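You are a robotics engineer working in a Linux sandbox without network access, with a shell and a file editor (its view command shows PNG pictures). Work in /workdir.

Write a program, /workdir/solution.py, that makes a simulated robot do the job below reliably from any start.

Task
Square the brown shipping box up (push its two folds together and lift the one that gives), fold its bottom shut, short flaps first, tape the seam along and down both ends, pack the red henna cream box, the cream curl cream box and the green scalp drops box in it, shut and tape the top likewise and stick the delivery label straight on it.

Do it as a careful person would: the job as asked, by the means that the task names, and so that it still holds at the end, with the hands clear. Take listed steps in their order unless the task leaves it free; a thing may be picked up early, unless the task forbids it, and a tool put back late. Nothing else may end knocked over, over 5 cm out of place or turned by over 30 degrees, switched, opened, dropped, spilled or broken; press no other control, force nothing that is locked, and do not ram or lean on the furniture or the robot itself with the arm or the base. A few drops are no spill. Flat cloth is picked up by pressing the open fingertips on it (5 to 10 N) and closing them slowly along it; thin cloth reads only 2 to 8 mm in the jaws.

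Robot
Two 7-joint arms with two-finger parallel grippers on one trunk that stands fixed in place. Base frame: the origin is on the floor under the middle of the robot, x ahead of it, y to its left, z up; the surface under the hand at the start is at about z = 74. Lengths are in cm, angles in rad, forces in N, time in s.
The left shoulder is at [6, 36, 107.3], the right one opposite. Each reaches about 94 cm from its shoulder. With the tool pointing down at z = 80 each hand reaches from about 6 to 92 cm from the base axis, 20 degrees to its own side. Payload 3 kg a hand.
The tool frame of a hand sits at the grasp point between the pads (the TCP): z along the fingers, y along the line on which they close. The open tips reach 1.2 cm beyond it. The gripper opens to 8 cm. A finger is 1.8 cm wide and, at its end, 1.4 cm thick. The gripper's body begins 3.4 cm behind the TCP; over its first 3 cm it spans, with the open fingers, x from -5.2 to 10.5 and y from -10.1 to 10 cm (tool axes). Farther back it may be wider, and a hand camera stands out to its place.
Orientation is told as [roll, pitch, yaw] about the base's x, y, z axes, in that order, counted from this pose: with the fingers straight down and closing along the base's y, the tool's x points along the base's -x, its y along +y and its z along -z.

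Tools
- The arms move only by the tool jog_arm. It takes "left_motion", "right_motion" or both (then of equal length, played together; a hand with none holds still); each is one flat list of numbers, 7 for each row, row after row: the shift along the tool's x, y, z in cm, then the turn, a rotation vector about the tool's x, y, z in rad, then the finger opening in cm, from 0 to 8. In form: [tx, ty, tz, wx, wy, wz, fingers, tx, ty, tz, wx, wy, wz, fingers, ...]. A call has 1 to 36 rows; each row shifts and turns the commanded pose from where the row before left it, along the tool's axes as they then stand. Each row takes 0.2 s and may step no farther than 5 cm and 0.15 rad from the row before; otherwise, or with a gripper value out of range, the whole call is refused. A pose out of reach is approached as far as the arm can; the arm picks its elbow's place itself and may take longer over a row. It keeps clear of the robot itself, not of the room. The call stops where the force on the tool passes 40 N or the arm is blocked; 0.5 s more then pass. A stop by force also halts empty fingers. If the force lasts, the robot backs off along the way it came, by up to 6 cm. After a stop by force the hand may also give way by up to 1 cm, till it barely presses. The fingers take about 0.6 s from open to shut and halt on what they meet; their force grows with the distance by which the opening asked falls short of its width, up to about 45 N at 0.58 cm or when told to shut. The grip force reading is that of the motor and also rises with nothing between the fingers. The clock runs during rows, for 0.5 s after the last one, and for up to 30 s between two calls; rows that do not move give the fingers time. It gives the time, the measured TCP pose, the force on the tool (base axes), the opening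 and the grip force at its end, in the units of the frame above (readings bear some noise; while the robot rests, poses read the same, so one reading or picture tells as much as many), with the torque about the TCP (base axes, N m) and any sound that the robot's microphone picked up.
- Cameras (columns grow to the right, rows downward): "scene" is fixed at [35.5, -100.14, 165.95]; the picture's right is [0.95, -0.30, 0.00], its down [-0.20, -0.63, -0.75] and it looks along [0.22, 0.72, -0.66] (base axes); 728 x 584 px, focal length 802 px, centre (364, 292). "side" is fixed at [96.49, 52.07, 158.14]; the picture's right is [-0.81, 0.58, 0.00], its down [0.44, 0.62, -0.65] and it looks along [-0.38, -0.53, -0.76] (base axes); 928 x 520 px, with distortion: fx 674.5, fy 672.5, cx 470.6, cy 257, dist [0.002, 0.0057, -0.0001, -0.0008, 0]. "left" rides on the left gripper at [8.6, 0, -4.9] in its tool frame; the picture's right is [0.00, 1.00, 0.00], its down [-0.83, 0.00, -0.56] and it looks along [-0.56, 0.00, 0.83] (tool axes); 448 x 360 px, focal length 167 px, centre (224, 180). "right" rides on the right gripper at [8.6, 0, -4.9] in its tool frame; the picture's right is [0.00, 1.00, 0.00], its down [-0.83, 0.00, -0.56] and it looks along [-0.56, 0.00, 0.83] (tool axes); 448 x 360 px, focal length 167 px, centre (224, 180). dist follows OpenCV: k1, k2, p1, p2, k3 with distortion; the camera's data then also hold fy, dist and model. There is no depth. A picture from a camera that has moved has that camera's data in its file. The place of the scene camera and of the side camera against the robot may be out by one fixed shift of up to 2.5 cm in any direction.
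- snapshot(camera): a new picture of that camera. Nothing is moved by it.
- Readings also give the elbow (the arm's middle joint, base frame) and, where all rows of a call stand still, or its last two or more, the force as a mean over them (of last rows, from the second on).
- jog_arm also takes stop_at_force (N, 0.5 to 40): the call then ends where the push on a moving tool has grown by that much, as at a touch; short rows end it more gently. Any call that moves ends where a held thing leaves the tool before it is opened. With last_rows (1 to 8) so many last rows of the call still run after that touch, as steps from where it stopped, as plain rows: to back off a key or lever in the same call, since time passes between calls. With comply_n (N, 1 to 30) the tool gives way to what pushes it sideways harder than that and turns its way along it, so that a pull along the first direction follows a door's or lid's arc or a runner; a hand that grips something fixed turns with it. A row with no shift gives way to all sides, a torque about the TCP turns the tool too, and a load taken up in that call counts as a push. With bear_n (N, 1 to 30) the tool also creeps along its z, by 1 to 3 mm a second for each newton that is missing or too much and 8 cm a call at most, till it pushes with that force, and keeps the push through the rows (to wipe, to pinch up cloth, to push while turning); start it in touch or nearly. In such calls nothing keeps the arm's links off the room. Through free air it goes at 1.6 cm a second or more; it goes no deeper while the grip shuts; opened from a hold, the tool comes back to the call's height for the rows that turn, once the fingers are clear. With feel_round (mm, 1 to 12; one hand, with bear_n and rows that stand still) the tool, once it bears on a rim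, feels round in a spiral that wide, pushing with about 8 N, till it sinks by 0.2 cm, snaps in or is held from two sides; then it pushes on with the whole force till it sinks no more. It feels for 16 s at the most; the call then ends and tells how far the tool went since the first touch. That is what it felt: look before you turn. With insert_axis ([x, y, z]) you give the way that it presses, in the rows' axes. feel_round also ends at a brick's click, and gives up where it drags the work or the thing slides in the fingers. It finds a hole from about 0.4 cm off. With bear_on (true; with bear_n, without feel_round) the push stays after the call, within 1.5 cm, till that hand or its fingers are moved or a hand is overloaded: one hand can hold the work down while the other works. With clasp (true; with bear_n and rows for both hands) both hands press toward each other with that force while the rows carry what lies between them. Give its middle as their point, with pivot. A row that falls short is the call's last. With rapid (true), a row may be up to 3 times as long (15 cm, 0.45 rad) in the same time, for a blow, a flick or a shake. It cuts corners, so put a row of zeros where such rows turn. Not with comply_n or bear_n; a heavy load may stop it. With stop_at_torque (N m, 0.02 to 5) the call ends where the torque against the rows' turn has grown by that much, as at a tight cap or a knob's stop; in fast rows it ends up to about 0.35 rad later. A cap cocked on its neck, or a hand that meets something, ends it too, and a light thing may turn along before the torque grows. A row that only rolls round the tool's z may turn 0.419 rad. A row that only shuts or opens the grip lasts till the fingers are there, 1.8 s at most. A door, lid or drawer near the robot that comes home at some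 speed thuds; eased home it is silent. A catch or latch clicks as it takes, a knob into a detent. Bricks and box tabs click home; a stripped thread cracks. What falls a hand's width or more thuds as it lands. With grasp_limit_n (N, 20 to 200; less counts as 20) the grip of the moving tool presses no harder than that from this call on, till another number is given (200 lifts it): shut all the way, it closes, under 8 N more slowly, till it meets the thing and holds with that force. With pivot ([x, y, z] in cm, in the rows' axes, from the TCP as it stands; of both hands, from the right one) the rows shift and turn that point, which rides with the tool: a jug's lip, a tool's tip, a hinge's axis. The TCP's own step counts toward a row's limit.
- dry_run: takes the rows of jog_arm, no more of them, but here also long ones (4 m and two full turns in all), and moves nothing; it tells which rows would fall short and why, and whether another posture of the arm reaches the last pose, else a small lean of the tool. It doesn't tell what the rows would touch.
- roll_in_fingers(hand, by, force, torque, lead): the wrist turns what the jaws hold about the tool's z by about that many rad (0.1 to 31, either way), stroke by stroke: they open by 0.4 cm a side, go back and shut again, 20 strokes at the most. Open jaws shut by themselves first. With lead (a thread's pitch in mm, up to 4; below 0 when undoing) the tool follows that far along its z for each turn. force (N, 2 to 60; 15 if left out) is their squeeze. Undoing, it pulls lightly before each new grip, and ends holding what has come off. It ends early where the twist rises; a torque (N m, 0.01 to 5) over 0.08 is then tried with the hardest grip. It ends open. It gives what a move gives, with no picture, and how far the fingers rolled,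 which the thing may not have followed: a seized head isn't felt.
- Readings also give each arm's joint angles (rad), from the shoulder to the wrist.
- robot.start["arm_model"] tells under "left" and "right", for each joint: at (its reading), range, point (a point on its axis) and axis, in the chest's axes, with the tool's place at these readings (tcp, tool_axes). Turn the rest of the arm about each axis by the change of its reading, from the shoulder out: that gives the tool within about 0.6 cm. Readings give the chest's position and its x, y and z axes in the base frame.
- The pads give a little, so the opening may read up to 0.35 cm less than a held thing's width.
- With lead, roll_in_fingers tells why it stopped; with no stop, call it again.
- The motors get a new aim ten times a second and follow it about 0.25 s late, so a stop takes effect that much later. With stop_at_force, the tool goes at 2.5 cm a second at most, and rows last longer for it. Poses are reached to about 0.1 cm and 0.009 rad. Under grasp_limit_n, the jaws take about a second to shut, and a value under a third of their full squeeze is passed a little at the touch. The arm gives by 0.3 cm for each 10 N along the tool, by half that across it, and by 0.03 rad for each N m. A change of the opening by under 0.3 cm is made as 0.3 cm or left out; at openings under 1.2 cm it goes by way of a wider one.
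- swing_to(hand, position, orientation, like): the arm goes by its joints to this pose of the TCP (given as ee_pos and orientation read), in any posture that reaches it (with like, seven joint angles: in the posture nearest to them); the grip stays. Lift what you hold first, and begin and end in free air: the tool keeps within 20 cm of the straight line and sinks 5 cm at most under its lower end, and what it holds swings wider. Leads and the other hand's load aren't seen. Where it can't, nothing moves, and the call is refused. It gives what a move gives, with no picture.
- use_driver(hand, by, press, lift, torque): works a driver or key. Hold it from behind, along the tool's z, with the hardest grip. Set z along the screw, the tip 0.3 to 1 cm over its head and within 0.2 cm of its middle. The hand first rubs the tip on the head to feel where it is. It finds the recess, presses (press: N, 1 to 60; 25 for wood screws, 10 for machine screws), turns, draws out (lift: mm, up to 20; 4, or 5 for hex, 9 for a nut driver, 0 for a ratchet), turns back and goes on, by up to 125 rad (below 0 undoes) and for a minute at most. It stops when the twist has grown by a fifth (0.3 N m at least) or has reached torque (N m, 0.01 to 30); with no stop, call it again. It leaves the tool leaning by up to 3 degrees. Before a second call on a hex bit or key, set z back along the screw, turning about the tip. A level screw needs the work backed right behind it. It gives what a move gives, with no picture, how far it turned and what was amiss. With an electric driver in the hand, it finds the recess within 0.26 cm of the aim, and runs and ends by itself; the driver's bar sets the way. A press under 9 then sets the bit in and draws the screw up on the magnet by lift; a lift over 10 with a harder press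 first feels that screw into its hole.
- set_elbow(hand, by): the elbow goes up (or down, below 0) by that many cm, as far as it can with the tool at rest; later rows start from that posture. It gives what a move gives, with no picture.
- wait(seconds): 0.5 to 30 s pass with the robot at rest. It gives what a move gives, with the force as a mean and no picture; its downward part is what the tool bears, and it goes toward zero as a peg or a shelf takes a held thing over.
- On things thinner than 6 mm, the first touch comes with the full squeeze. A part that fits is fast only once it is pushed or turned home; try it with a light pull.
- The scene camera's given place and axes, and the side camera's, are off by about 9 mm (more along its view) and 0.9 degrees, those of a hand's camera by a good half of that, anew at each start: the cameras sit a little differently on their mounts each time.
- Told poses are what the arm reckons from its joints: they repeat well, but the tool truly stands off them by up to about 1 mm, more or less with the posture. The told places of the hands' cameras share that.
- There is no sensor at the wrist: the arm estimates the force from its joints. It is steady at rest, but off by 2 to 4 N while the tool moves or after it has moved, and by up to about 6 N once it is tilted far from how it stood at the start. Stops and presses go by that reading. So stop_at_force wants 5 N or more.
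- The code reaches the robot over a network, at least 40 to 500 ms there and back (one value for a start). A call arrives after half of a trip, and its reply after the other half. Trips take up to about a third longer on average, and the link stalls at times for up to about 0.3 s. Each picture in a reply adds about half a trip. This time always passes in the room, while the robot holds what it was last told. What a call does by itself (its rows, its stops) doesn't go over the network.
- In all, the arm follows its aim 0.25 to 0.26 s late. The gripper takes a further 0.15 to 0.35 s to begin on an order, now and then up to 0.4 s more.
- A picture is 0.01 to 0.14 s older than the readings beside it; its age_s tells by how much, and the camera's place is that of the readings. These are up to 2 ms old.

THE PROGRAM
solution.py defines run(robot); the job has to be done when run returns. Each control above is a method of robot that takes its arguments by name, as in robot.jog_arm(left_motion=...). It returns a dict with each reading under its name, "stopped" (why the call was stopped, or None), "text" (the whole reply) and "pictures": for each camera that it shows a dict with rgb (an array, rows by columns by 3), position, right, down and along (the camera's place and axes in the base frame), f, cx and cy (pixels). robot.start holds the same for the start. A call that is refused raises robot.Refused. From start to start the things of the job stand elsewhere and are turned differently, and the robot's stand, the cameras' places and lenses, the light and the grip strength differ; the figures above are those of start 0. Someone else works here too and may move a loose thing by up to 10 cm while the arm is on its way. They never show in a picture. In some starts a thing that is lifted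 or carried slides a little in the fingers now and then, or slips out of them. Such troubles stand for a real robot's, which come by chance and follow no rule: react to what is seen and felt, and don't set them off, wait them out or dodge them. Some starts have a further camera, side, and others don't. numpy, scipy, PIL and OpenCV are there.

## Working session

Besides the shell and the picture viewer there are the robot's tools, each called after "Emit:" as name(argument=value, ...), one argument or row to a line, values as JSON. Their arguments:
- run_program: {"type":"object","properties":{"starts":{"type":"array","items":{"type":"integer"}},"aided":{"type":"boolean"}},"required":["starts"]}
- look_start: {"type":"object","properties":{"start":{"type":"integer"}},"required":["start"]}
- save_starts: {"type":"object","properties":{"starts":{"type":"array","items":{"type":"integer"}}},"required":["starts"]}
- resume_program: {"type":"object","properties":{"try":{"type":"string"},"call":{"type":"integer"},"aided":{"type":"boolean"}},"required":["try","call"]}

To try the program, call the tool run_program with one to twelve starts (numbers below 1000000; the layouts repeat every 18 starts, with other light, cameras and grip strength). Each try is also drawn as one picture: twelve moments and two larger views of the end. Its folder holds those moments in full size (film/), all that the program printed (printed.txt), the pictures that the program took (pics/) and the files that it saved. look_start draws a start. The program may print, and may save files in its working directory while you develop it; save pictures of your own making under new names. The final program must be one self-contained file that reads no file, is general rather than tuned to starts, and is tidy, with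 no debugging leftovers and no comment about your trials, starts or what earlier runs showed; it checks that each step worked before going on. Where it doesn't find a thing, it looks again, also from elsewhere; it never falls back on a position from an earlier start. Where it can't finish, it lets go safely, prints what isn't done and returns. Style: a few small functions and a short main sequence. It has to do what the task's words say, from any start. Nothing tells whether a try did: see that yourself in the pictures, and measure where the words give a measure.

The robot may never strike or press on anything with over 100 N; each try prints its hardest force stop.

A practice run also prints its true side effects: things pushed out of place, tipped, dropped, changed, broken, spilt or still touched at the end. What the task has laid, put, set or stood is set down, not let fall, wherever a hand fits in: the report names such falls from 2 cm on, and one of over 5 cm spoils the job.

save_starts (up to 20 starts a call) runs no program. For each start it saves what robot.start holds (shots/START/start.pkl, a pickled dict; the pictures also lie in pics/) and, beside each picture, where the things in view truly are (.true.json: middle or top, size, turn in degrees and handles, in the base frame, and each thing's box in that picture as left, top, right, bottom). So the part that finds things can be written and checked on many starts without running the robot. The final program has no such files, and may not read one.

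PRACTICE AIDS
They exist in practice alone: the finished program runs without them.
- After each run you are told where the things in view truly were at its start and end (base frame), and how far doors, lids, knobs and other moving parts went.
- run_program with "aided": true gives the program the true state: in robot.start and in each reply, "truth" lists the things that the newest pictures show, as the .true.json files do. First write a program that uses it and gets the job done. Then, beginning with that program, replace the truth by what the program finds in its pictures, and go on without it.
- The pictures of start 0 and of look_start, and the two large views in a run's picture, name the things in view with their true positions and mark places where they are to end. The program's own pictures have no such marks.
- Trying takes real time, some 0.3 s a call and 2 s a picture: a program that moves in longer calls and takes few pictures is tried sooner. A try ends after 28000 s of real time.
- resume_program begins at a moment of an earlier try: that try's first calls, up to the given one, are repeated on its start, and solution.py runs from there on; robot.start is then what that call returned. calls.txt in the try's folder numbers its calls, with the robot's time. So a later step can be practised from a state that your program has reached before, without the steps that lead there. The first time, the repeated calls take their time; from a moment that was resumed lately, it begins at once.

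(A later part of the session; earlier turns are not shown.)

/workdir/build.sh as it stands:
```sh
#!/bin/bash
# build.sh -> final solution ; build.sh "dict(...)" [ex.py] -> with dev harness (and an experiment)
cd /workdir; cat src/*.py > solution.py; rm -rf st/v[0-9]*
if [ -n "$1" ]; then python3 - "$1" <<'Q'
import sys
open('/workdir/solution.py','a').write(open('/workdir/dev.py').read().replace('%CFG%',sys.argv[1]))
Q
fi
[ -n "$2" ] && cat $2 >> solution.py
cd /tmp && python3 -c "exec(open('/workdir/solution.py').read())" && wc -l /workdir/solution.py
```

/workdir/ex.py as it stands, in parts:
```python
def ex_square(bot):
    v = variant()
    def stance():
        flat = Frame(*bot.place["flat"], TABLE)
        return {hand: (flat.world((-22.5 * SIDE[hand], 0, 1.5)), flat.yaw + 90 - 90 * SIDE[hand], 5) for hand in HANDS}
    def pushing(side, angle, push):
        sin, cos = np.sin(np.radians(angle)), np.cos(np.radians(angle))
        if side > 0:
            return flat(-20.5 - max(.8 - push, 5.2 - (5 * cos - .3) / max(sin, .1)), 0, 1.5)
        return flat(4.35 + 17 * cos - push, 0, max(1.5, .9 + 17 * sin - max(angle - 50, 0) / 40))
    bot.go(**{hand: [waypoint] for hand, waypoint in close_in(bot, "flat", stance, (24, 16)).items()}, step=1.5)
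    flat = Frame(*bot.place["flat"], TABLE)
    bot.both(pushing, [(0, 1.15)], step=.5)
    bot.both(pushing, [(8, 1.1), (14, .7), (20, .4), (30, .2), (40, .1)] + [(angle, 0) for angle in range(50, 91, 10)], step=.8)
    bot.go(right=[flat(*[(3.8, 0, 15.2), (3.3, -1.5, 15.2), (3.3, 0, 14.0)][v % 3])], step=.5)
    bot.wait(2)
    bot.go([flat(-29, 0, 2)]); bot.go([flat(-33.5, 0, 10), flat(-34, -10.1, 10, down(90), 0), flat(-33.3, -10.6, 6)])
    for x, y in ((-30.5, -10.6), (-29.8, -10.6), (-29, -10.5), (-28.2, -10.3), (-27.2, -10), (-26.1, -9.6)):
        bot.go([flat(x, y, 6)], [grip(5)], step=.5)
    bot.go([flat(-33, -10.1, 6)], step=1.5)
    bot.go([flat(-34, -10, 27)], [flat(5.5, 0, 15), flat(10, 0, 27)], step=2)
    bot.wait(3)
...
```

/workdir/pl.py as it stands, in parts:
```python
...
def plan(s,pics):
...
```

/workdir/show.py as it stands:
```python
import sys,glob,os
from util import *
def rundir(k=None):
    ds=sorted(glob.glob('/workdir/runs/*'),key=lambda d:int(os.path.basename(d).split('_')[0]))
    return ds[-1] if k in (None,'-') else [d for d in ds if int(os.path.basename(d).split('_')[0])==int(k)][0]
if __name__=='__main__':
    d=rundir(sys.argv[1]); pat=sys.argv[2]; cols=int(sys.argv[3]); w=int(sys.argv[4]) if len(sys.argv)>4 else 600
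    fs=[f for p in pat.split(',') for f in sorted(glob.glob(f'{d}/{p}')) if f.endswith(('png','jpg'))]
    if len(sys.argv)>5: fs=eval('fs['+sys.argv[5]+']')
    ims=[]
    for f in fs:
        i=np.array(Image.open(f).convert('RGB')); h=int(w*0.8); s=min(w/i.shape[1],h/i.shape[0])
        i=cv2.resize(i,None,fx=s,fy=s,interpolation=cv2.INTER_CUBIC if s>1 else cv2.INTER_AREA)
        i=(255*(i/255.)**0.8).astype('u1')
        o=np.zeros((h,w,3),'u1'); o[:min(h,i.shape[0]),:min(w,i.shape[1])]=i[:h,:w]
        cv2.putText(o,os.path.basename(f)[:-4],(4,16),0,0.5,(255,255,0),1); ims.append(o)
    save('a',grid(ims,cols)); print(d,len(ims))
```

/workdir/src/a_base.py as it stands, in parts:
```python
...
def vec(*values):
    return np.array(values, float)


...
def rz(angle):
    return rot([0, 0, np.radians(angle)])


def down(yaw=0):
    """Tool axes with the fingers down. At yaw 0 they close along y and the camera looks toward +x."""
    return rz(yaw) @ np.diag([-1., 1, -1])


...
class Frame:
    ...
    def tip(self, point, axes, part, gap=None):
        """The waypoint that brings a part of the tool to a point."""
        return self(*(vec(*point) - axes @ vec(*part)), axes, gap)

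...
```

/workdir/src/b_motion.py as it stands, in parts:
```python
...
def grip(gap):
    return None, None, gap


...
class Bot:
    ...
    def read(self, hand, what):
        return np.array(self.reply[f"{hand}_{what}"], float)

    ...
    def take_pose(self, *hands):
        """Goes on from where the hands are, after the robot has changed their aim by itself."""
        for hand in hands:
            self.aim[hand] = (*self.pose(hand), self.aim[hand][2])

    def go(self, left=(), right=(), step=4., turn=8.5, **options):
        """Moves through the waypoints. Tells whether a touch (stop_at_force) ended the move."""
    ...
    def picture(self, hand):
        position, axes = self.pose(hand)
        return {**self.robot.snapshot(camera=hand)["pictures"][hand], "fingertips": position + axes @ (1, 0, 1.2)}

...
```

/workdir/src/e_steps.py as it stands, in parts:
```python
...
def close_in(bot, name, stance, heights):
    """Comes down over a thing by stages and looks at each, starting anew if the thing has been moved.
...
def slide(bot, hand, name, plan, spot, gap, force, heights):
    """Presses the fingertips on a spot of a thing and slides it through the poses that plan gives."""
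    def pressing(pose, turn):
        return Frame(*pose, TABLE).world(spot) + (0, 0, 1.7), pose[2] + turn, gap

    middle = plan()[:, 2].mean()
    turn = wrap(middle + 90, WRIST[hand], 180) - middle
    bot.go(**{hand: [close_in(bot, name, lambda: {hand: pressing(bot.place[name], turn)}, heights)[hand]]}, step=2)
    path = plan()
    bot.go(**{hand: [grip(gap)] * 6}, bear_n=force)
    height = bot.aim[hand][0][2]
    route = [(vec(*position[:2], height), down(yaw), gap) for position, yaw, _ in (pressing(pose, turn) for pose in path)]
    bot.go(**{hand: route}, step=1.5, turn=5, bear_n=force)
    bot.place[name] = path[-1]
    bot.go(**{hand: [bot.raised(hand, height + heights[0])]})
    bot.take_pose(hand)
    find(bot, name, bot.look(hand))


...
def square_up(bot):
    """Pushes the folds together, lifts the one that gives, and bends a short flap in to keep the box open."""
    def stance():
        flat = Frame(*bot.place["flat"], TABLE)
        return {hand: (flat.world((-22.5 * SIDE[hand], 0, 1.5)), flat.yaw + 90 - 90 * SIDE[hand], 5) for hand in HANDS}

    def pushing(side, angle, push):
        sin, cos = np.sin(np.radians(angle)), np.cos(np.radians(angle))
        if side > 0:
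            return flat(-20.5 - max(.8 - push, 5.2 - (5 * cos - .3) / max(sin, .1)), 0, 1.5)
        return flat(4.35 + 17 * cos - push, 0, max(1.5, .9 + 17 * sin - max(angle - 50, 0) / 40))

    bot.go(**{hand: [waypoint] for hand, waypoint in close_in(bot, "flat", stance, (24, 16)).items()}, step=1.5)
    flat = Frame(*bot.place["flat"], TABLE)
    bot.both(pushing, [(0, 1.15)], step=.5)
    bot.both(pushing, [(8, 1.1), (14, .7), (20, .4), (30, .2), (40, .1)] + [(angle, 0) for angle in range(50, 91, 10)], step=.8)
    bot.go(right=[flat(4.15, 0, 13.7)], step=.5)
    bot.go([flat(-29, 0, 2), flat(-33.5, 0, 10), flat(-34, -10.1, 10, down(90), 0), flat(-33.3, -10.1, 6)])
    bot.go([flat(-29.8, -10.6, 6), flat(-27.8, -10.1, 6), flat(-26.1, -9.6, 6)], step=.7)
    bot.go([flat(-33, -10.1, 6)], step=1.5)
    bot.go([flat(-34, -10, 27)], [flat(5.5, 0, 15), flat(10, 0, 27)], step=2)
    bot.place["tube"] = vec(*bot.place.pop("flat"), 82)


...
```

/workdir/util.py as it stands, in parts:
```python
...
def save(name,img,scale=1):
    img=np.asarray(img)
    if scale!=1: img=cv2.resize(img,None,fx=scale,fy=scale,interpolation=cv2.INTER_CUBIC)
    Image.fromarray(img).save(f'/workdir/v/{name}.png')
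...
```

Emit:
resume_program(
  try="051_start0",
  call=41,
  aided=true,
)

```text
start 0: the program ran to its end; ended at 126 s after 19 calls; force stops 1, the hardest at 45 N; side effects: order carton right is still touched; order carton left bottom is still touched; picture: runs/055_start0/film.png
truly, at the start (base frame, cm): brown shipping box middle [58.4, -13.1, 74.2], turned -175.0 degrees; red henna cream box middle [56.9, 7.7, 75.8], turned -102.0 degrees; brown shipping box inside top [58.0, -8.7, 82.8], turned -175.0 degrees; cream curl cream box middle [54.7, 16.5, 75.9], turned -81.0 degrees; green scalp drops box middle [60.2, 32.4, 75.8], turned 177.0 degrees; delivery label middle [75.4, 3.5, 81.5], turned -58.0 degrees; brown shipping box left top flap middle [62.6, -21.8, 74.9], turned to 0.0 degrees (shut 90.0, open 0.0); brown shipping box front top flap middle [59.2, -22.5, 74.2], turned to 0.0 degrees (shut 90.0, open 0.0); brown shipping box left wall middle [61.9, -12.9, 74.9], turned to 2.0 degrees (shut 90.0, open 0.0); brown shipping box back top flap middle [42.2, -23.9, 75.2], turned to 0.0 degrees (shut 90.0, open 0.0); brown shipping box right top flap middle [38.7, -23.7, 74.5], turned to -0.0 degrees (shut 90.0, open 0.0); brown shipping box back wall middle [41.5, -14.5, 75.2], turned to 178.0 degrees (shut 90.0, open 0.0); brown shipping box left bottom flap middle [61.2, -3.9, 74.9], turned to 0.0 degrees (shut 90.0, open 0.0); label feeder middle [77.6, 4.8, 77.7], turned -58.0 degrees; brown shipping box front bottom flap middle [57.6, -3.8, 74.2], turned to 0.0 degrees (shut 90.0, open 0.0); red tape gun middle [67.0, -59.2, 76.9], turned 2.0 degrees
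truly, at the end (base frame, cm): brown shipping box middle [56.4, -6.2, 74.2], turned -89.0 degrees; red henna cream box middle [45.9, 25.0, 75.8], turned 120.0 degrees; brown shipping box inside top [52.0, -6.2, 82.9], turned -89.0 degrees; cream curl cream box middle [54.7, 16.5, 75.9], turned -81.0 degrees; green scalp drops box middle [60.2, 32.4, 75.8], turned 177.0 degrees; delivery label middle [75.5, 3.5, 82.0], turned -58.0 degrees; brown shipping box left bottom flap middle [47.4, 1.3, 81.7], turned to 4.4 degrees (shut 90.0, open 0.0); brown shipping box right wall middle [56.7, -22.6, 81.7], turned to 59.8 degrees (shut 90.0, open 0.0); brown shipping box left wall middle [56.4, 1.7, 81.8], turned to 59.8 degrees (shut 90.0, open 0.0); brown shipping box right top flap middle [65.7, -22.5, 81.7], turned to -0.0 degrees (shut 90.0, open 0.0); brown shipping box back wall middle [56.6, -14.7, 89.3], turned to 120.2 degrees (shut 90.0, open 0.0); brown shipping box right bottom flap middle [47.7, -22.7, 81.7], turned to -0.0 degrees (shut 90.0, open 0.0); brown shipping box back top flap middle [66.0, -14.6, 89.3], turned to 0.0 degrees (shut 90.0, open 0.0); brown shipping box front bottom flap middle [47.1, -6.3, 74.2], turned to -0.2 degrees (shut 90.0, open 0.0); brown shipping box back bottom flap middle [47.2, -14.8, 89.3], turned to 0.0 degrees (shut 90.0, open 0.0); brown shipping box left top flap middle [65.3, 1.8, 81.8], turned to 0.8 degrees (shut 90.0, open 0.0)
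truly, parts that move: brown shipping box left top flap turns from 90 (shut) to 0 (open) degrees: 0 at the start, 0 to 0.8 on the way, 0.8 at the end; brown shipping box front top flap turns from 90 (shut) to 0 (open) degrees: 0 at the start, 0 to 0.1 on the way, 0.1 at the end; brown shipping box left wall turns from 90 (shut) to 0 (open) degrees: 2 at the start, 2 to 96.1 on the way, 59.8 at the end; brown shipping box back top flap turns from 90 (shut) to 0 (open) degrees: 0 at the start, 0 to 0 on the way, 0 at the end; brown shipping box right top flap turns from 90 (shut) to 0 (open) degrees: -0 at the start, -0 to -0 on the way, -0 at the end; brown shipping box back wall turns from 90 (shut) to 0 (open) degrees: 178 at the start, 84 to 178 on the way, 120.2 at the end; brown shipping box left bottom flap turns from 90 (shut) to 0 (open) degrees: 0 at the start, 0 to 11.1 on the way, 4.4 at the end; brown shipping box front bottom flap turns from 90 (shut) to 0 (open) degrees: 0 at the start, -3.7 to 0.1 on the way, -0.2 at the end
variant 0
FAILED 2 squaring up call 58 Trouble('stopped in row 2 (left hand): the force on the tool passed its limit at 45 N (the readings are from after the stop); the commanded pose is no
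```

```bash
cd /workdir; for d in $(ls -d runs/* | tail -1); do echo $d; tail -15 $d/log.txt | cut -d' ' -f1,4- | cut -c1-200; done
```

```text
runs/055_start0
#48 right
  fit flat 56.9,-22.7,-90.9 q0.63 err -0.09,0.14,-0.08 t0.0
#49  |l 57.4,-0.2,75.5 e 0.1,0,0 F 0,1,0 g5.0 |r 56.5,-45.2,75.6 e -0.1,0,0.1 F 2,0,0 g5.0
#50  |l 57.6,-1.4,75.5 e 0.3,1.1,0 F -2,27,7 g5.0 |r 56.5,-44.0,75.8 e -0.2,-1.2,0.3 F 0,-25,0 g5.0 || W=2 B 57.3,-14.2,74.2 y-91 t0
#51  |l 57.5,3.2,75.6 e 0.1,0,0.1 F -2,5,3 g5.0 |r 56.8,-27.8,91.0 e -0.1,-0.1,0.1 F -2,-4,0 g5.0 || W=89 B 57.2,-14.2,74.2 y-91 t0
#52  |l 57.5,3.3,75.5 e 0.1,0,0 F -1,4,1 g5.0 |r 56.8,-27.1,91.0 e 0,-0.1,0.1 F 1,-3,0 g5.0 || W=89 B 57.1,-14.5,74.8 y-91 t3
#53  |r 56.9,-26.6,89.4 e 0,-0.2,0.2 F 1,-4,1 g5.0 || W=94 B 57.2,-14.8,74.6 y-91 t2
#54  || W=96 B 57.2,-14.9,74.2 y-91 t0
#55  |l 57.5,6.3,76.0 e 0.1,-0.1,0 F -2,1,-1 g5.0 || W=80 B 57.0,-10.2,74.2 y-91 t0
#56  |l 47.2,10.8,80.4 e 0.3,0,0.4 F -1,7,11 g0.0 || W=59 lb=4 B 56.8,-5.1,74.3 y-91 t1
#57  |l 47.1,9.1,80.2 e 0.3,1.1,0.2 F -6,37,13 g0.0 |r 57.2,-27.8,89.4 e 0.3,-1.3,0.2 F 6,-30,1 g4.9 || W=60 fb=-4 lb=11 B 56.6,-6.0,74.4 y-90 t1
#58  |l 47.1,8.9,80.2 e 0.3,1.6,0.2 F -3,2,1 g0.8 |r 57.1,-28.0,89.3 e 0.3,-1.6,0.1 F 1,-4,2 g5.0 !! stopped in row 2 (left hand): F passed its limit at 45 N (the readings are from after the stop) || 
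go:149 <- <lambda>:1125 <- run:1125 Trouble('stopped in row 2 (left hand): the force on the tool passed its limit at 45 N (the readings are from after the stop); the commanded pose is now the measured
#59 scene || W=60 lb=4 B 56.4,-6.2,74.2 y-89 t0
#60 side
```

```bash
cd /workdir; python3 - <<'P'
s=open('ex.py').read()
a=s.index("    bot.go(right=[flat(*[");b=s.index("    bot.go([flat(-33, -10.1, 6)]")
s=s[:a]+'''    bot.go(right=[flat(4.15, 0, 13.75)], step=.5)
    bot.go([flat(-29, 0, 2), flat(-33.5, 0, 10), flat(-34, -10.1, 10, down(90), 0), flat(-33.3, -10.6, 6)])
    for rx_, rz_ in ((4.15, 13.75), (3.3, 13.75), (3.3, 13.95)):
        bot.go([flat(-31.5, -10.6, 6)], [flat(rx_, 0, rz_)], step=.5)
        for x, y in ((-30.2, -10.6), (-29.6, -10.6), (-29, -10.5), (-28.5, -10.4), (-28, -10.3), (-27.2, -10), (-26.1, -9.6)):
            bot.go([flat(x, y, 6)], [grip(5)], step=.5)
            if norm(bot.read('left', 'force')) > 16: bot.picture('left'); bot.picture('right'); bot.robot.snapshot(camera='scene'); break
        else: break
'''+s[b:]
open('ex.py','w').write(s)
P
./build.sh "dict(last=2,truth=1,once=1)" ex.py
```

```text
1159 /workdir/solution.py
```

Emit:
resume_program(
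  try="051_start0",
  call=41,
  aided=true,
)

```text
start 0: the program ran to its end; ended at 145 s after 32 calls; force stops 0; side effects: none; picture: runs/056_start0/film.png
truly, at the start (base frame, cm): brown shipping box middle [58.4, -13.1, 74.2], turned -175.0 degrees; red henna cream box middle [56.9, 7.7, 75.8], turned -102.0 degrees; brown shipping box inside top [58.0, -8.7, 82.8], turned -175.0 degrees; cream curl cream box middle [54.7, 16.5, 75.9], turned -81.0 degrees; green scalp drops box middle [60.2, 32.4, 75.8], turned 177.0 degrees; delivery label middle [75.4, 3.5, 81.5], turned -58.0 degrees; brown shipping box left top flap middle [62.6, -21.8, 74.9], turned to 0.0 degrees (shut 90.0, open 0.0); brown shipping box front top flap middle [59.2, -22.5, 74.2], turned to 0.0 degrees (shut 90.0, open 0.0); brown shipping box left wall middle [61.9, -12.9, 74.9], turned to 2.0 degrees (shut 90.0, open 0.0); brown shipping box back top flap middle [42.2, -23.9, 75.2], turned to 0.0 degrees (shut 90.0, open 0.0); brown shipping box right top flap middle [38.7, -23.7, 74.5], turned to -0.0 degrees (shut 90.0, open 0.0); brown shipping box back wall middle [41.5, -14.5, 75.2], turned to 178.0 degrees (shut 90.0, open 0.0); brown shipping box left bottom flap middle [61.2, -3.9, 74.9], turned to 0.0 degrees (shut 90.0, open 0.0); label feeder middle [77.6, 4.8, 77.7], turned -58.0 degrees; brown shipping box front bottom flap middle [57.6, -3.8, 74.2], turned to 0.0 degrees (shut 90.0, open 0.0); red tape gun middle [67.0, -59.2, 76.9], turned 2.0 degrees
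truly, at the end (base frame, cm): brown shipping box middle [56.7, -5.0, 74.3], turned -91.0 degrees; red henna cream box middle [45.9, 25.0, 75.8], turned 120.0 degrees; brown shipping box inside top [52.3, -5.0, 83.0], turned -91.0 degrees; cream curl cream box middle [54.7, 16.5, 75.9], turned -81.0 degrees; green scalp drops box middle [60.2, 32.4, 75.8], turned 177.0 degrees; delivery label middle [75.4, 3.5, 81.5], turned -58.0 degrees; brown shipping box back wall middle [56.6, -18.2, 85.4], turned to 140.8 degrees (shut 90.0, open 0.0); brown shipping box back top flap middle [66.0, -18.4, 85.3], turned to 0.0 degrees (shut 90.0, open 0.0); brown shipping box right wall middle [56.5, -23.8, 79.7], turned to 39.2 degrees (shut 90.0, open 0.0); brown shipping box back bottom flap middle [47.2, -18.1, 85.6], turned to -0.9 degrees (shut 90.0, open 0.0); brown shipping box left bottom flap middle [47.8, 0.4, 79.9], turned to 4.5 degrees (shut 90.0, open 0.0); brown shipping box right top flap middle [65.5, -23.9, 79.6], turned to -0.0 degrees (shut 90.0, open 0.0); brown shipping box right bottom flap middle [47.5, -23.6, 79.8], turned to -0.0 degrees (shut 90.0, open 0.0); brown shipping box left wall middle [56.8, 0.5, 80.0], turned to 39.2 degrees (shut 90.0, open 0.0); brown shipping box left top flap middle [65.8, 0.3, 79.8], turned to 1.3 degrees (shut 90.0, open 0.0); brown shipping box front bottom flap middle [47.3, -4.9, 74.3], turned to -2.0 degrees (shut 90.0, open 0.0)
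truly, parts that move: brown shipping box left top flap turns from 90 (shut) to 0 (open) degrees: 0 at the start, 0 to 1.3 on the way, 1.3 at the end; brown shipping box front top flap turns from 90 (shut) to 0 (open) degrees: 0 at the start, 0 to 0.1 on the way, 0.1 at the end; brown shipping box left wall turns from 90 (shut) to 0 (open) degrees: 2 at the start, 2 to 93.7 on the way, 39.2 at the end; brown shipping box back top flap turns from 90 (shut) to 0 (open) degrees: 0 at the start, 0 to 0 on the way, 0 at the end; brown shipping box right top flap turns from 90 (shut) to 0 (open) degrees: -0 at the start, -0 to -0 on the way, -0 at the end; brown shipping box back wall turns from 90 (shut) to 0 (open) degrees: 178 at the start, 86.3 to 178 on the way, 140.8 at the end; brown shipping box left bottom flap turns from 90 (shut) to 0 (open) degrees: 0 at the start, 0 to 19.7 on the way, 4.5 at the end; brown shipping box front bottom flap turns from 90 (shut) to 0 (open) degrees: 0 at the start, -2 to 0.3 on the way, -2 at the end
variant 0
done 73 144.3
```

```bash
cd /workdir; for d in $(ls -d runs/* | tail -1); do echo $d; tail -n +16 $d/log.txt | cut -d' ' -f1,4- | cut -c1-200; done
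```

```text
runs/056_start0
#52  |l 57.5,3.4,75.5 e 0.1,0,0 F -2,4,1 g5.0 |r 56.9,-27.1,91.0 e 0,-0.1,0.1 F 1,-3,0 g5.0 || W=92 B 57.1,-14.4,74.2 y-91 t0
#53  |r 56.9,-26.9,88.2 e 0.1,-0.1,0.4 F -3,-5,7 g5.0 || W=94 B 57.1,-14.5,74.2 y-91 t0
#54  |l 46.9,10.8,80.0 e 0.1,0,0 F -1,0,1 g0.0 || W=74 lb=2 B 56.9,-8.9,74.2 y-91 t0
#55  |l 46.9,9.2,80.0 e 0.1,0.2,0 F -2,7,1 g0.0 |r 56.9,-27.0,88.0 e 0.1,-0.2,0.3 F 2,-4,2 g5.0 || W=79 lb=12 B 56.9,-10.4,74.2 y-90 t0
#56  |l 47.0,8.0,80.0 e 0.1,0.3,0 F -3,12,1 g0.0 |r 57.0,-27.1,88.1 e 0.1,-0.3,0.3 F 3,-7,4 g5.0 || W=83 lb=19 B 56.9,-11.7,74.2 y-90 t0
#57  |l 46.9,7.6,79.9 e 0.1,0.5,-0.1 F -5,16,0 g0.0 |r 57.0,-27.4,88.1 e 0.2,-0.5,0.3 F 4,-12,5 g5.0 || W=83 lb=20 B 56.8,-11.9,74.2 y-89 t0
#58 left
#59 right
#60 scene
#61  |l 46.9,9.0,80.1 e 0.1,0,0.1 F -1,4,2 g0.0 |r 57.0,-26.1,88.2 e 0.1,-0.1,0.4 F 2,-4,8 g5.0 || W=88 lb=12 B 56.8,-12.0,74.2 y-89 t0
#62  |l 46.9,8.2,79.9 e 0,0.5,-0.1 F -4,16,-1 g0.0 |r 57.1,-26.5,88.1 e 0.2,-0.6,0.4 F 2,-14,6 g5.0 || W=86 lb=17 B 56.7,-12.0,74.2 y-89 t0
#63 left
#64 right
#65 scene
#66  |l 46.9,9.1,80.1 e 0.1,0.1,0.1 F -2,4,0 g0.0 |r 57.0,-26.1,88.2 e 0.1,-0.1,0.2 F 1,-6,1 g5.0 || W=88 lb=12 B 56.8,-12.0,74.2 y-89 t0
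#67  |l 46.8,8.2,79.9 e 0,0.5,-0.1 F -5,18,-0 g0.0 |r 57.0,-26.5,88.2 e 0.2,-0.5,0.2 F 3,-14,0 g5.0 || W=88 lb=16 B 56.7,-12.3,74.2 y-88 t0
#68 left
#69 right
#70 scene
#71  |l 47.5,10.4,80.1 e 0.1,-0.1,0.1 F -1,0,-0 g0.0 || W=90 lb=8 B 56.9,-12.3,74.2 y-90 t0
#72  |l 47.6,11.5,101.0 e 0.1,0,0 F 0,-1,0 g0.0 |r 56.8,-32.6,101.2 e 0.1,0.1,0.2 F 2,1,2 g5.0 || W=40 fb=-2 lb=5 B 56.7,-5.0,74.3 y-91 t1
#73  || W=39 fb=-2 lb=4 B 56.7,-5.0,74.3 y-91 t1
```

```bash
cd /workdir; ls runs/056_start0/pics | grep png | tail -9; cat crop.py | head -20; python3 - <<'P'
from PIL import Image
import glob
f=sorted(glob.glob('runs/056_start0/pics/*png'))
l=[x for x in f if 'left' in x][-1]; s=[x for x in f if 'scene' in x][-1]
a=Image.open(l).resize((896,720),Image.LANCZOS); b=Image.open(s).crop((250,130,550,430)).resize((720,720),Image.LANCZOS)
o=Image.new('RGB',(1616,720)); o.paste(a,(0,0)); o.paste(b,(896,0)); o.resize((1400,624)).save('v/a.png')
P
```

```text
076_left.png
077_right.png
078_scene.png
081_left.png
082_right.png
083_scene.png
086_left.png
087_right.png
088_scene.png
import sys,glob,os
from util import *
from show import rundir
# crop.py RUN pattern cols width cx cy cz halfsize [slice] : crops fixed-camera pictures round a 3D point
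d=rundir(sys.argv[1]); cols=int(sys.argv[3]); w=int(sys.argv[4]); c=np.array([float(x) for x in sys.argv[5:8]]); r=float(sys.argv[8])
fs=[f for p in sys.argv[2].split(',') for f in sorted(glob.glob(f'{d}/pics/*{p}.png')) if not os.path.basename(f).startswith('000')]
if len(sys.argv)>9: fs=eval('fs['+sys.argv[9]+']')
ims=[]
for f in fs:
    p={k:np.array(v) for k,v in json.load(open(f[:-3]+'json')).items()}; i=np.array(Image.open(f).convert('RGB'))
    uv,z=proj(p,c); h=r*p['f']/z; s=w/2/h
    o=cv2.warpAffine(i,np.array([[s,0,w/2-s*uv[0]],[0,s,w*.4-s*uv[1]]]),(w,int(w*.8)),flags=cv2.INTER_CUBIC)
    o=(255*(o/255.)**0.7).astype('u1'); cv2.putText(o,os.path.basename(f)[:-4],(4,16),0,0.5,(255,255,0),1); ims.append(o)
save('a',grid(ims,cols)); print(d,len(ims))
```

View /workdir/v/a.png

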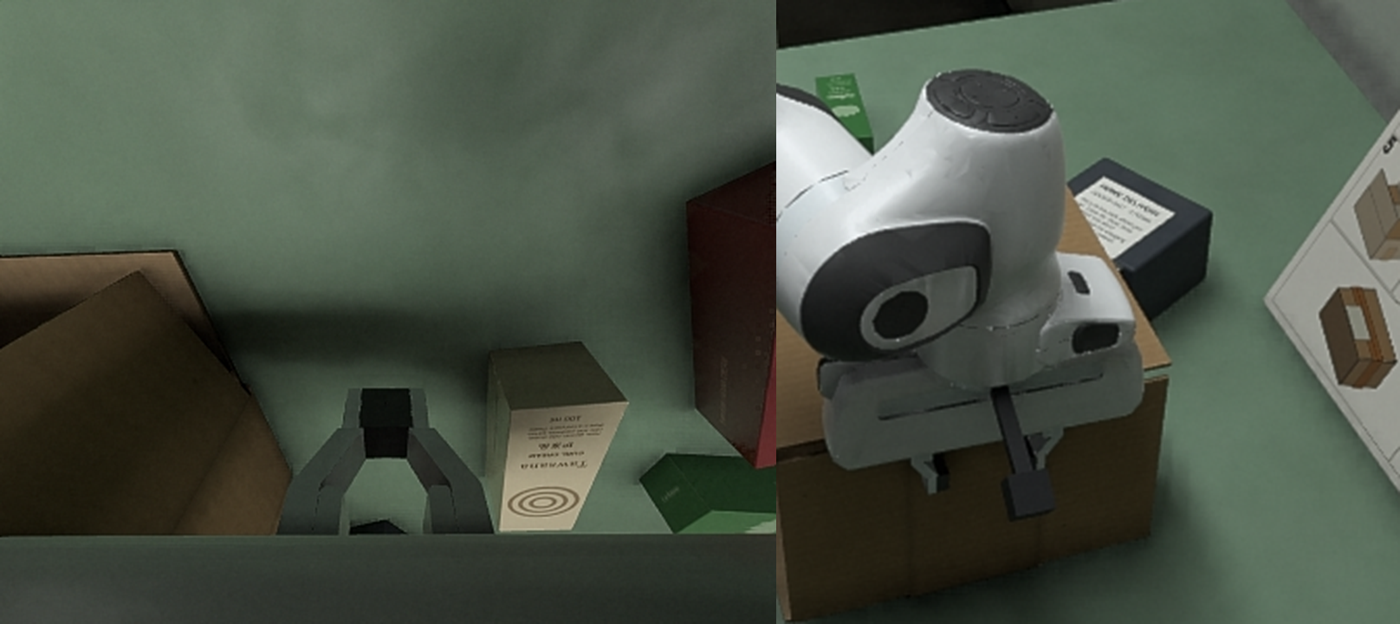

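```bash
cd /workdir; python3 - <<'P'
s=open('src/e_steps.py').read()
a=s.index("    bot.go(right=[flat(4.15, 0, 13.7)]");b=s.index('    bot.place["tube"] = vec(')
s=s[:a]+'''    bot.go(right=[flat(3.7, 0, 14.2)], step=.5)
    bot.go(right=[grip(5)] * 4, bear_n=14, bear_on=True)
    bot.go([flat(-29, 0, 2), flat(-33.5, 0, 10), flat(-34, -12.4, 10, down(90), 0), bending(0, 1.5)])
    bot.go([bending(angle) for angle in range(0, 71, 10)] + [grip(0)] * 5, step=.7)
    bot.go([bending(30, 1), bending(0, 2)], step=1.5)
    bot.go([flat(-34, -12, 27)], [flat(5.5, 0, 15.5), flat(10, 0, 27)], step=2)
    bot.take_pose("right")
'''+s[b:]
s=s.replace('''    bot.go(**{hand: [waypoint] for hand, waypoint in close_in(bot, "flat"''','''    def bending(angle, back=0.):
        """The end of the left hand's body bends the flap."""
        return flat.tip(vec(-21.5 - back, -5.7, 6 + angle / 70) + rz(angle) @ (0, -6.5, 0), down(90 + angle / 2), (0, -10.1, 0))

    bot.go(**{hand: [waypoint] for hand, waypoint in close_in(bot, "flat"''')
s=s.replace('''    bot.go(**{hand: [close_in(bot, name, lambda: {hand: pressing(bot.place[name], turn)}, heights)[hand]]}, step=2)
    path = plan()
    bot.go(**{hand: [grip(gap)] * 6}, bear_n=force)
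''','''    over = close_in(bot, name, lambda: {hand: pressing(bot.place[name], turn)}, heights)[hand]
    bot.go(**{hand: [over]}, step=2)
    bot.go(**{hand: [(over[0] - (0, 0, 1.5), None, None)]}, step=.15, stop_at_force=5)
    path = plan()
    bot.go(**{hand: [grip(gap)] * 4}, bear_n=force)
''')
open('src/e_steps.py','w').write(s)
P
python3 - <<'P'
exec(open('/workdir/src/a_base.py').read()); print(down(90)@(0,-10.1,0))
P
./build.sh "dict(truth=1,once=1)"
```

```text
[ 1.01000000e+01 -2.24265051e-15  0.00000000e+00]
1141 /workdir/solution.py
```

Emit:
run_program(
  starts=[0,5,13],
  aided=true,
)

```text
start 0: the program ran to its end; ended at 783 s after 346 calls; force stops 0; side effects: none; picture: runs/057_start0/film.png
truly, at the start (base frame, cm): brown shipping box middle [58.4, -13.1, 74.2], turned -175.0 degrees; red henna cream box middle [56.9, 7.7, 75.8], turned -102.0 degrees; brown shipping box inside top [58.0, -8.7, 82.8], turned -175.0 degrees; cream curl cream box middle [54.7, 16.5, 75.9], turned -81.0 degrees; green scalp drops box middle [60.2, 32.4, 75.8], turned 177.0 degrees; delivery label middle [75.4, 3.5, 81.5], turned -58.0 degrees; brown shipping box left top flap middle [62.6, -21.8, 74.9], turned to 0.0 degrees (shut 90.0, open 0.0); brown shipping box front top flap middle [59.2, -22.5, 74.2], turned to 0.0 degrees (shut 90.0, open 0.0); brown shipping box left wall middle [61.9, -12.9, 74.9], turned to 2.0 degrees (shut 90.0, open 0.0); brown shipping box back top flap middle [42.2, -23.9, 75.2], turned to 0.0 degrees (shut 90.0, open 0.0); brown shipping box right top flap middle [38.7, -23.7, 74.5], turned to -0.0 degrees (shut 90.0, open 0.0); brown shipping box back wall middle [41.5, -14.5, 75.2], turned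 to 178.0 degrees (shut 90.0, open 0.0); brown shipping box left bottom flap middle [61.2, -3.9, 74.9], turned to 0.0 degrees (shut 90.0, open 0.0); label feeder middle [77.6, 4.8, 77.7], turned -58.0 degrees; brown shipping box front bottom flap middle [57.6, -3.8, 74.2], turned to 0.0 degrees (shut 90.0, open 0.0); red tape gun middle [67.0, -59.2, 76.9], turned 2.0 degrees
truly, at the end (base frame, cm): brown shipping box middle [40.7, -25.4, 79.2], turned 149.0 degrees; red henna cream box middle [45.1, -17.4, 80.1], turned 151.0 degrees; brown shipping box inside top [45.2, -17.9, 74.8], turned 149.0 degrees; cream curl cream box middle [47.1, -18.9, 76.5], turned 149.0 degrees; green scalp drops box middle [42.2, -16.2, 76.5], turned 150.0 degrees; delivery label middle [43.3, -21.7, 84.5], turned -120.0 degrees; brown shipping box back top flap middle [47.0, -14.0, 84.3], turned to 90.2 degrees (shut 90.0, open 0.0); brown shipping box right top flap middle [38.3, -13.7, 83.9], turned to 89.9 degrees (shut 90.0, open 0.0); brown shipping box front top flap middle [42.9, -21.7, 84.3], turned to 90.2 degrees (shut 90.0, open 0.0); brown shipping box left top flap middle [51.7, -21.9, 83.9], turned to 89.9 degrees (shut 90.0, open 0.0); brown shipping box back wall middle [49.2, -10.2, 79.2], turned to 91.6 degrees (shut 90.0, open 0.0); brown shipping box right wall middle [34.5, -11.6, 79.2], turned to 88.4 degrees (shut 90.0, open 0.0); brown shipping box left wall middle [55.5, -24.0, 79.2], turned to 88.4 degrees (shut 90.0, open 0.0); brown shipping box right bottom flap middle [38.3, -13.7, 74.5], turned to 89.7 degrees (shut 90.0, open 0.0); brown shipping box back bottom flap middle [47.0, -14.0, 74.2], turned to 90.0 degrees (shut 90.0, open 0.0); brown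 shipping box front bottom flap middle [42.9, -21.7, 74.2], turned to 90.0 degrees (shut 90.0, open 0.0)
truly, parts that move: brown shipping box left top flap turns from 90 (shut) to 0 (open) degrees: 0 at the start, -0.5 to 146.2 on the way, 89.9 at the end; brown shipping box front top flap turns from 90 (shut) to 0 (open) degrees: 0 at the start, 0 to 90.3 on the way, 90.2 at the end; brown shipping box left wall turns from 90 (shut) to 0 (open) degrees: 2 at the start, 2 to 96 on the way, 88.4 at the end; brown shipping box back top flap turns from 90 (shut) to 0 (open) degrees: 0 at the start, -0.2 to 90.3 on the way, 90.2 at the end; brown shipping box right top flap turns from 90 (shut) to 0 (open) degrees: -0 at the start, -0 to 149.5 on the way, 89.9 at the end; brown shipping box back wall turns from 90 (shut) to 0 (open) degrees: 178 at the start, 84 to 178 on the way, 91.6 at the end; brown shipping box left bottom flap turns from 90 (shut) to 0 (open) degrees: 0 at the start, 0 to 149.8 on the way, 89.7 at the end; brown shipping box front bottom flap turns from 90 (shut) to 0 (open) degrees: 0 at the start, -5.2 to 90.5 on the way, 90 at the end
done 346 781.4

start 5: the program ran to its end; ended at 383 s after 179 calls; force stops 0; side effects: none; picture: runs/057_start5/film.png
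truly, at the start (base frame, cm): brown shipping box middle [61.1, -17.3, 74.2], turned -90.0 degrees; red henna cream box middle [50.0, 9.5, 75.8], turned 6.0 degrees; brown shipping box inside top [56.6, -17.3, 82.8], turned -90.0 degrees; cream curl cream box middle [69.6, 15.2, 75.9], turned 118.0 degrees; green scalp drops box middle [64.3, 30.7, 75.8], turned 115.0 degrees; delivery label middle [85.9, 1.9, 81.5], turned -88.0 degrees; brown shipping box left bottom flap middle [52.0, -13.9, 74.9], turned to 0.0 degrees (shut 90.0, open 0.0); brown shipping box front bottom flap middle [51.7, -17.4, 74.2], turned to 0.0 degrees (shut 90.0, open 0.0); brown shipping box left wall middle [61.0, -13.8, 74.9], turned to 2.0 degrees (shut 90.0, open 0.0); brown shipping box back bottom flap middle [51.8, -34.4, 75.2], turned to 0.0 degrees (shut 90.0, open 0.0); brown shipping box left top flap middle [70.0, -13.7, 74.9], turned to 0.0 degrees (shut 90.0, open 0.0); brown shipping box back wall middle [61.2, -34.3, 75.2], turned to 178.0 degrees (shut 90.0, open 0.0); brown shipping box front top flap middle [70.5, -17.2, 74.2], turned to 0.0 degrees (shut 90.0, open 0.0); brown shipping box right bottom flap middle [52.2, -37.9, 74.5], turned to -0.0 degrees (shut 90.0, open 0.0); brown shipping box right wall middle [61.2, -37.8, 74.5], turned to 2.0 degrees (shut 90.0, open 0.0); brown shipping box back top flap middle [70.6, -34.2, 75.2], turned to 0.0 degrees (shut 90.0, open 0.0)
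truly, at the end (base frame, cm): brown shipping box middle [51.3, -22.3, 79.2], turned 160.0 degrees; red henna cream box middle [52.0, 20.7, 75.8], turned 0.0 degrees; cream curl cream box middle [69.6, 15.2, 75.9], turned 118.0 degrees; green scalp drops box middle [70.9, 28.5, 75.8], turned 114.0 degrees; delivery label middle [85.9, 1.9, 81.5], turned -88.0 degrees; brown shipping box front top flap middle [51.3, -22.3, 88.6], turned to 0.8 degrees (shut 90.0, open 0.0); brown shipping box back wall middle [56.8, -5.8, 79.2], turned to 92.3 degrees (shut 90.0, open 0.0); brown shipping box back top flap middle [56.7, -5.9, 88.6], turned to 1.0 degrees (shut 90.0, open 0.0); label feeder middle [88.5, 2.0, 77.7], turned -88.0 degrees; brown shipping box left top flap middle [65.5, -18.3, 88.2], turned to 0.0 degrees (shut 90.0, open 0.0); brown shipping box back bottom flap middle [55.3, -9.9, 74.2], turned to 90.2 degrees (shut 90.0, open 0.0); brown shipping box right top flap middle [42.6, -9.8, 88.2], turned to 0.0 degrees (shut 90.0, open 0.0); brown shipping box right wall middle [42.6, -9.8, 79.2], turned to 87.7 degrees (shut 90.0, open 0.0); brown shipping box left wall middle [65.5, -18.3, 79.2], turned to 87.7 degrees (shut 90.0, open 0.0)
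truly, parts that move: brown shipping box left bottom flap turns from 90 (shut) to 0 (open) degrees: 0 at the start, 0 to 147.7 on the way, 89.9 at the end; brown shipping box front bottom flap turns from 90 (shut) to 0 (open) degrees: 0 at the start, -5 to 90.3 on the way, 90.2 at the end; brown shipping box left wall turns from 90 (shut) to 0 (open) degrees: 2 at the start, 2 to 97.1 on the way, 87.7 at the end; brown shipping box back bottom flap turns from 90 (shut) to 0 (open) degrees: 0 at the start, -5.4 to 90.3 on the way, 90.2 at the end; brown shipping box left top flap turns from 90 (shut) to 0 (open) degrees: 0 at the start, 0 to 0 on the way, 0 at the end; brown shipping box back wall turns from 90 (shut) to 0 (open) degrees: 178 at the start, 82.9 to 178 on the way, 92.3 at the end; brown shipping box front top flap turns from 90 (shut) to 0 (open) degrees: 0 at the start, 0 to 1.4 on the way, 0.8 at the end; brown shipping box right bottom flap turns from 90 (shut) to 0 (open) degrees: -0 at the start, -0 to 146 on the way, 89.9 at the end
FAILED 8 packing the green carton call 177 Trouble('the green carton was not gripped')

start 13: the program ran to its end; ended at 151 s after 91 calls; force stops 0; side effects: none; picture: runs/057_start13/film.png
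truly, at the start (base frame, cm): brown shipping box middle [59.2, -21.8, 74.2], turned -1.0 degrees; red henna cream box middle [48.0, 1.5, 75.8], turned 91.0 degrees; brown shipping box inside top [59.1, -26.3, 82.8], turned -1.0 degrees; cream curl cream box middle [72.3, 10.1, 75.9], turned -93.0 degrees; green scalp drops box middle [49.9, 19.4, 75.8], turned -23.0 degrees; delivery label middle [68.7, -0.5, 81.5], turned -88.0 degrees; brown shipping box left wall middle [55.7, -21.8, 74.9], turned to 2.0 degrees (shut 90.0, open 0.0); brown shipping box left bottom flap middle [55.6, -30.8, 74.9], turned to 0.0 degrees (shut 90.0, open 0.0); brown shipping box front bottom flap middle [59.1, -31.2, 74.2], turned to 0.0 degrees (shut 90.0, open 0.0); brown shipping box left top flap middle [55.8, -12.8, 74.9], turned to 0.0 degrees (shut 90.0, open 0.0); brown shipping box front top flap middle [59.3, -12.5, 74.2], turned to 0.0 degrees (shut 90.0, open 0.0); brown shipping box back wall middle [76.2, -22.0, 75.2], turned to 178.0 degrees (shut 90.0, open 0.0); brown shipping box back bottom flap middle [76.1, -31.4, 75.2], turned to 0.0 degrees (shut 90.0, open 0.0); brown shipping box back top flap middle [76.3, -12.7, 75.2], turned to 0.0 degrees (shut 90.0, open 0.0); label feeder middle [71.3, -0.4, 77.7], turned -88.0 degrees; brown shipping box right bottom flap middle [79.6, -31.1, 74.5], turned to -0.0 degrees (shut 90.0, open 0.0)
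truly, at the end (base frame, cm): brown shipping box middle [51.4, -16.2, 74.4], turned -79.0 degrees; red henna cream box middle [61.0, 19.0, 75.8], turned -30.0 degrees; cream curl cream box middle [72.3, 10.1, 75.9], turned -93.0 degrees; green scalp drops box middle [49.9, 19.4, 75.8], turned -23.0 degrees; delivery label middle [68.7, -0.5, 81.5], turned -88.0 degrees; brown shipping box left wall middle [49.6, -6.0, 83.0], turned to 77.5 degrees (shut 90.0, open 0.0); brown shipping box back wall middle [52.5, -19.7, 91.4], turned to 102.5 degrees (shut 90.0, open 0.0); brown shipping box left top flap middle [58.4, -4.3, 82.7], turned to 0.2 degrees (shut 90.0, open 0.0); brown shipping box right bottom flap middle [45.6, -31.7, 83.1], turned to 0.2 degrees (shut 90.0, open 0.0); brown shipping box back top flap middle [61.7, -17.9, 91.2], turned to 0.0 degrees (shut 90.0, open 0.0); brown shipping box back bottom flap middle [43.4, -21.6, 91.7], turned to -1.0 degrees (shut 90.0, open 0.0); brown shipping box left bottom flap middle [41.6, -9.5, 82.7], turned to 26.2 degrees (shut 90.0, open 0.0); brown shipping box right wall middle [54.4, -29.9, 82.9], turned to 77.5 degrees (shut 90.0, open 0.0); brown shipping box right top flap middle [63.2, -28.1, 82.6], turned to -0.0 degrees (shut 90.0, open 0.0); label feeder middle [71.3, -0.4, 77.7], turned -88.0 degrees; brown shipping box front top flap middle [60.6, -14.4, 74.2], turned to 0.5 degrees (shut 90.0, open 0.0)
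truly, parts that move: brown shipping box left wall turns from 90 (shut) to 0 (open) degrees: 2 at the start, 2 to 96.6 on the way, 77.5 at the end; brown shipping box left bottom flap turns from 90 (shut) to 0 (open) degrees: 0 at the start, 0 to 54.1 on the way, 26.2 at the end; brown shipping box front bottom flap turns from 90 (shut) to 0 (open) degrees: 0 at the start, -3.8 to 0 on the way, -3.8 at the end; brown shipping box left top flap turns from 90 (shut) to 0 (open) degrees: 0 at the start, 0 to 0.2 on the way, 0.2 at the end; brown shipping box front top flap turns from 90 (shut) to 0 (open) degrees: 0 at the start, 0 to 0.5 on the way, 0.5 at the end; brown shipping box back wall turns from 90 (shut) to 0 (open) degrees: 178 at the start, 83.4 to 178 on the way, 102.5 at the end; brown shipping box back bottom flap turns from 90 (shut) to 0 (open) degrees: 0 at the start, -5 to 0.4 on the way, -1 at the end; brown shipping box back top flap turns from 90 (shut) to 0 (open) degrees: 0 at the start, 0 to 0 on the way, 0 at the end
FAILED 3 standing the box call 88 Refused('it found no way there; nothing moved')
```

View /workdir/runs/057_start0/film.png

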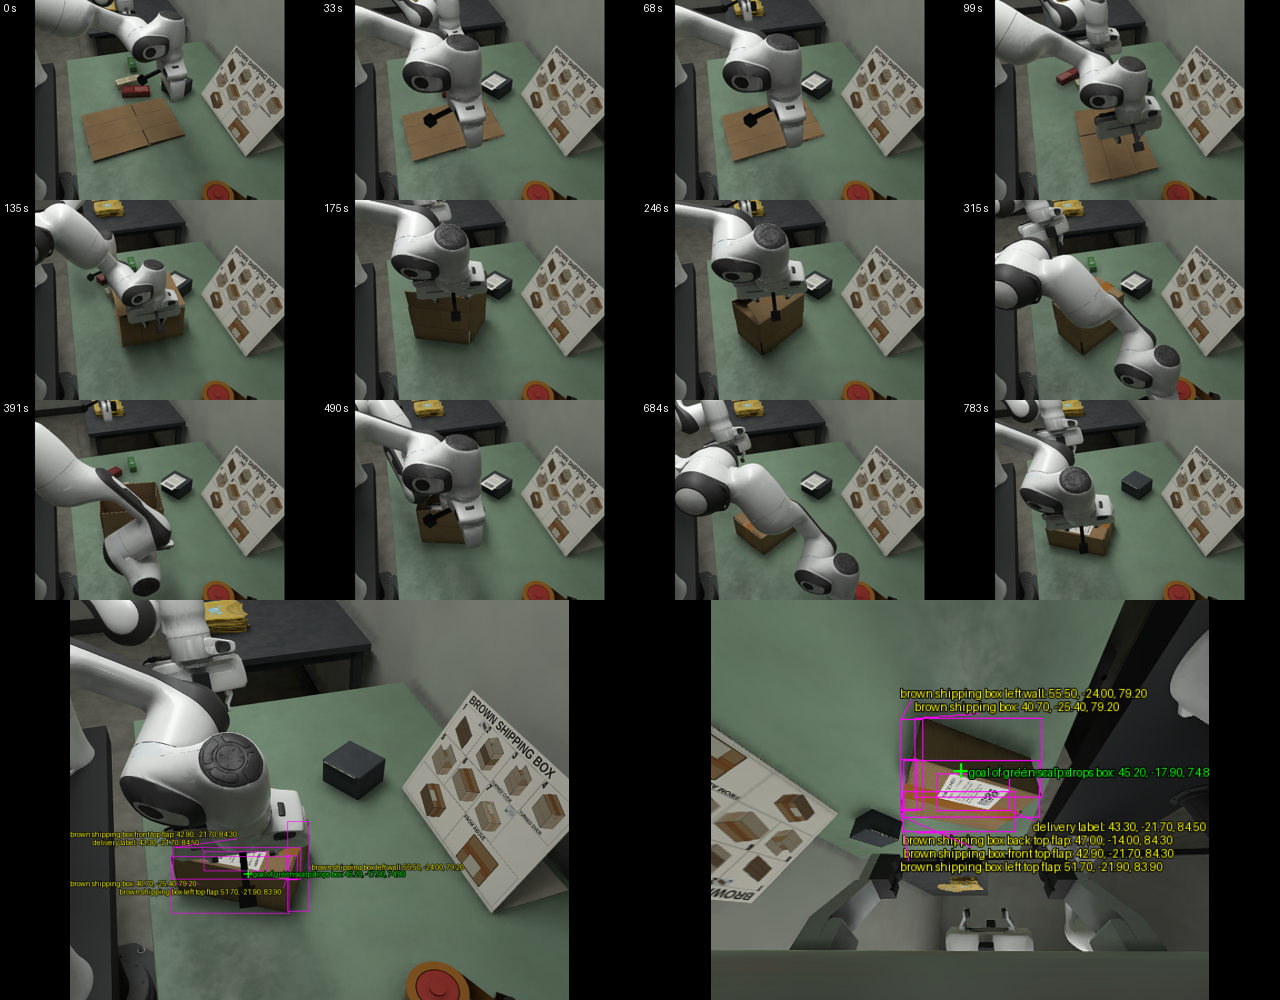

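```bash
cd /workdir; grep "==" runs/057_start0/log.txt | tr '\n' ';'; echo; tail -14 runs/057_start5/log.txt | cut -c1-200; tail -8 runs/057_start13/log.txt | cut -c1-200; ls runs/057_start*/n*pkl | xargs -n1 basename | tr '\n' ' '
```

```text
== 0 finding the things call 0 t 0;== 1 making room call 15 t 22;== 2 squaring up call 42 t 92;== 3 standing the box call 59 t 139;== 4 the short bottom flaps call 71 t 170;== 5 the long bottom flaps call 82 t 198;== 6 taping the bottom call 91 t 219;== 7 turning the box over call 137 t 333;== 8 packing the green carton call 164 t 394;== 9 packing the cream carton call 193 t 451;== 10 packing the red carton call 217 t 496;== 11 the short top flaps call 238 t 536;== 12 the long top flaps call 247 t 561;== 13 taping the top call 256 t 582;== 14 the label call 302 t 699;
#169 pack_carton:957 jog_  |r 48.0,-48.0,108.1 e 0,0,0.1 F 1,2,-1 g8.0
#170 close_in:608 jog_  |l 51.1,7.5,102.8 e 0.1,0,0 F 0,-2,2 g8.0
#171 close_in:611 jog_  |l 61.7,29.7,93.1 e -0.1,0,0 F -2,-2,2 g5.5
#172 close_in:612 snap left
    fit green 64.3,30.7,25.7 q0.87 err -0.04,0,0.66 t0.0
#173 close_in:611 jog_  |l 61.8,29.6,84.6 e -0.1,0,0 F 1,-0,2 g5.5
#174 close_in:612 snap left
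    fit green 64.2,30.7,25.3 q0.79 err -0.09,0.04,0.29 t0.0
#175 pick:658 jog_  |l 61.7,29.6,79.5 e -0.1,0,-0.1 F 0,-1,0 g5.5
#176 pick:659 jog_  |l 61.7,29.6,77.1 e -0.1,0,0 F 0,-3,1 g5.5
#177 pick:661 jog_  |l 61.6,29.6,77.1 e -0.2,0,0 F 1,-2,2 g0.0
pick:663 <- pack_carton:958 <- <lambda>:1025 <- <lambda>:1133 <- run:1133 Trouble('the green carton was not gripped')
#178 run:1137 snap scene
#179 run:1137 snap side
#85 watch:773 jog_  |l 49.4,1.6,110.5 e 0,0,0 F -3,-1,1 g8.0 |r 49.4,-41.3,110.6 e 0,0.1,0.1 F 0,2,0 g8.0 || W=78 lb=26 B 51.4,-16.2,74.4 y-79 t1
#86 watch:776 snap left
#87 watch:776 snap right
    TRUE tube 53.02,-24.54,-79.00,77.50
#88 stand_up:749 jog_  |l 49.4,1.7,110.5 e 0,0.1,0 F -2,-1,0 g6.0 |r 48.0,-48.0,108.0 e 0,0,0 F 0,3,-1 g8.0
_answer:54 <- call:68 <- call:1057 <- swing:174 <- stand_up:751 <- <lambda>:1133 <- run:1133 Refused('it found no way there; nothing moved')
#89 run:1137 snap scene
#90 run:1137 snap side
n015_survey.pkl n063_box_tube.pkl n075_box_open.pkl n086_box_tucked.pkl n095_box_ajar.pkl n103_box_ajar.pkl n114_gun.pkl n119_gun.pkl n127_gun.pkl n134_tape.pkl n136_tape.pkl n141_box_shut.pkl n149_box_shut.pkl n168_box_open.pkl n176_box_open.pkl n193_packed.pkl n197_box_open.pkl n217_packed.pkl n221_box_open.pkl n238_packed.pkl n242_box_open.pkl n251_box_tucked.pkl n260_box_ajar.pkl n268_box_ajar.pkl n279_gun.pkl n284_gun.pkl n292_gun.pkl n299_tape.pkl n301_tape.pkl n306_box_shut.pkl n314_box_shut.pkl n321_label.pkl n327_label.pkl n346_box_shut.pkl n015_survey.pkl n087_box_tube.pkl n015_survey.pkl n065_box_tube.pkl n077_box_open.pkl n086_box_tucked.pkl n095_box_ajar.pkl n103_box_ajar.pkl n114_gun.pkl n119_gun.pkl n127_gun.pkl n134_tape.pkl n136_tape.pkl n141_box_shut.pkl n149_box_shut.pkl n168_box_open.pkl 
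```

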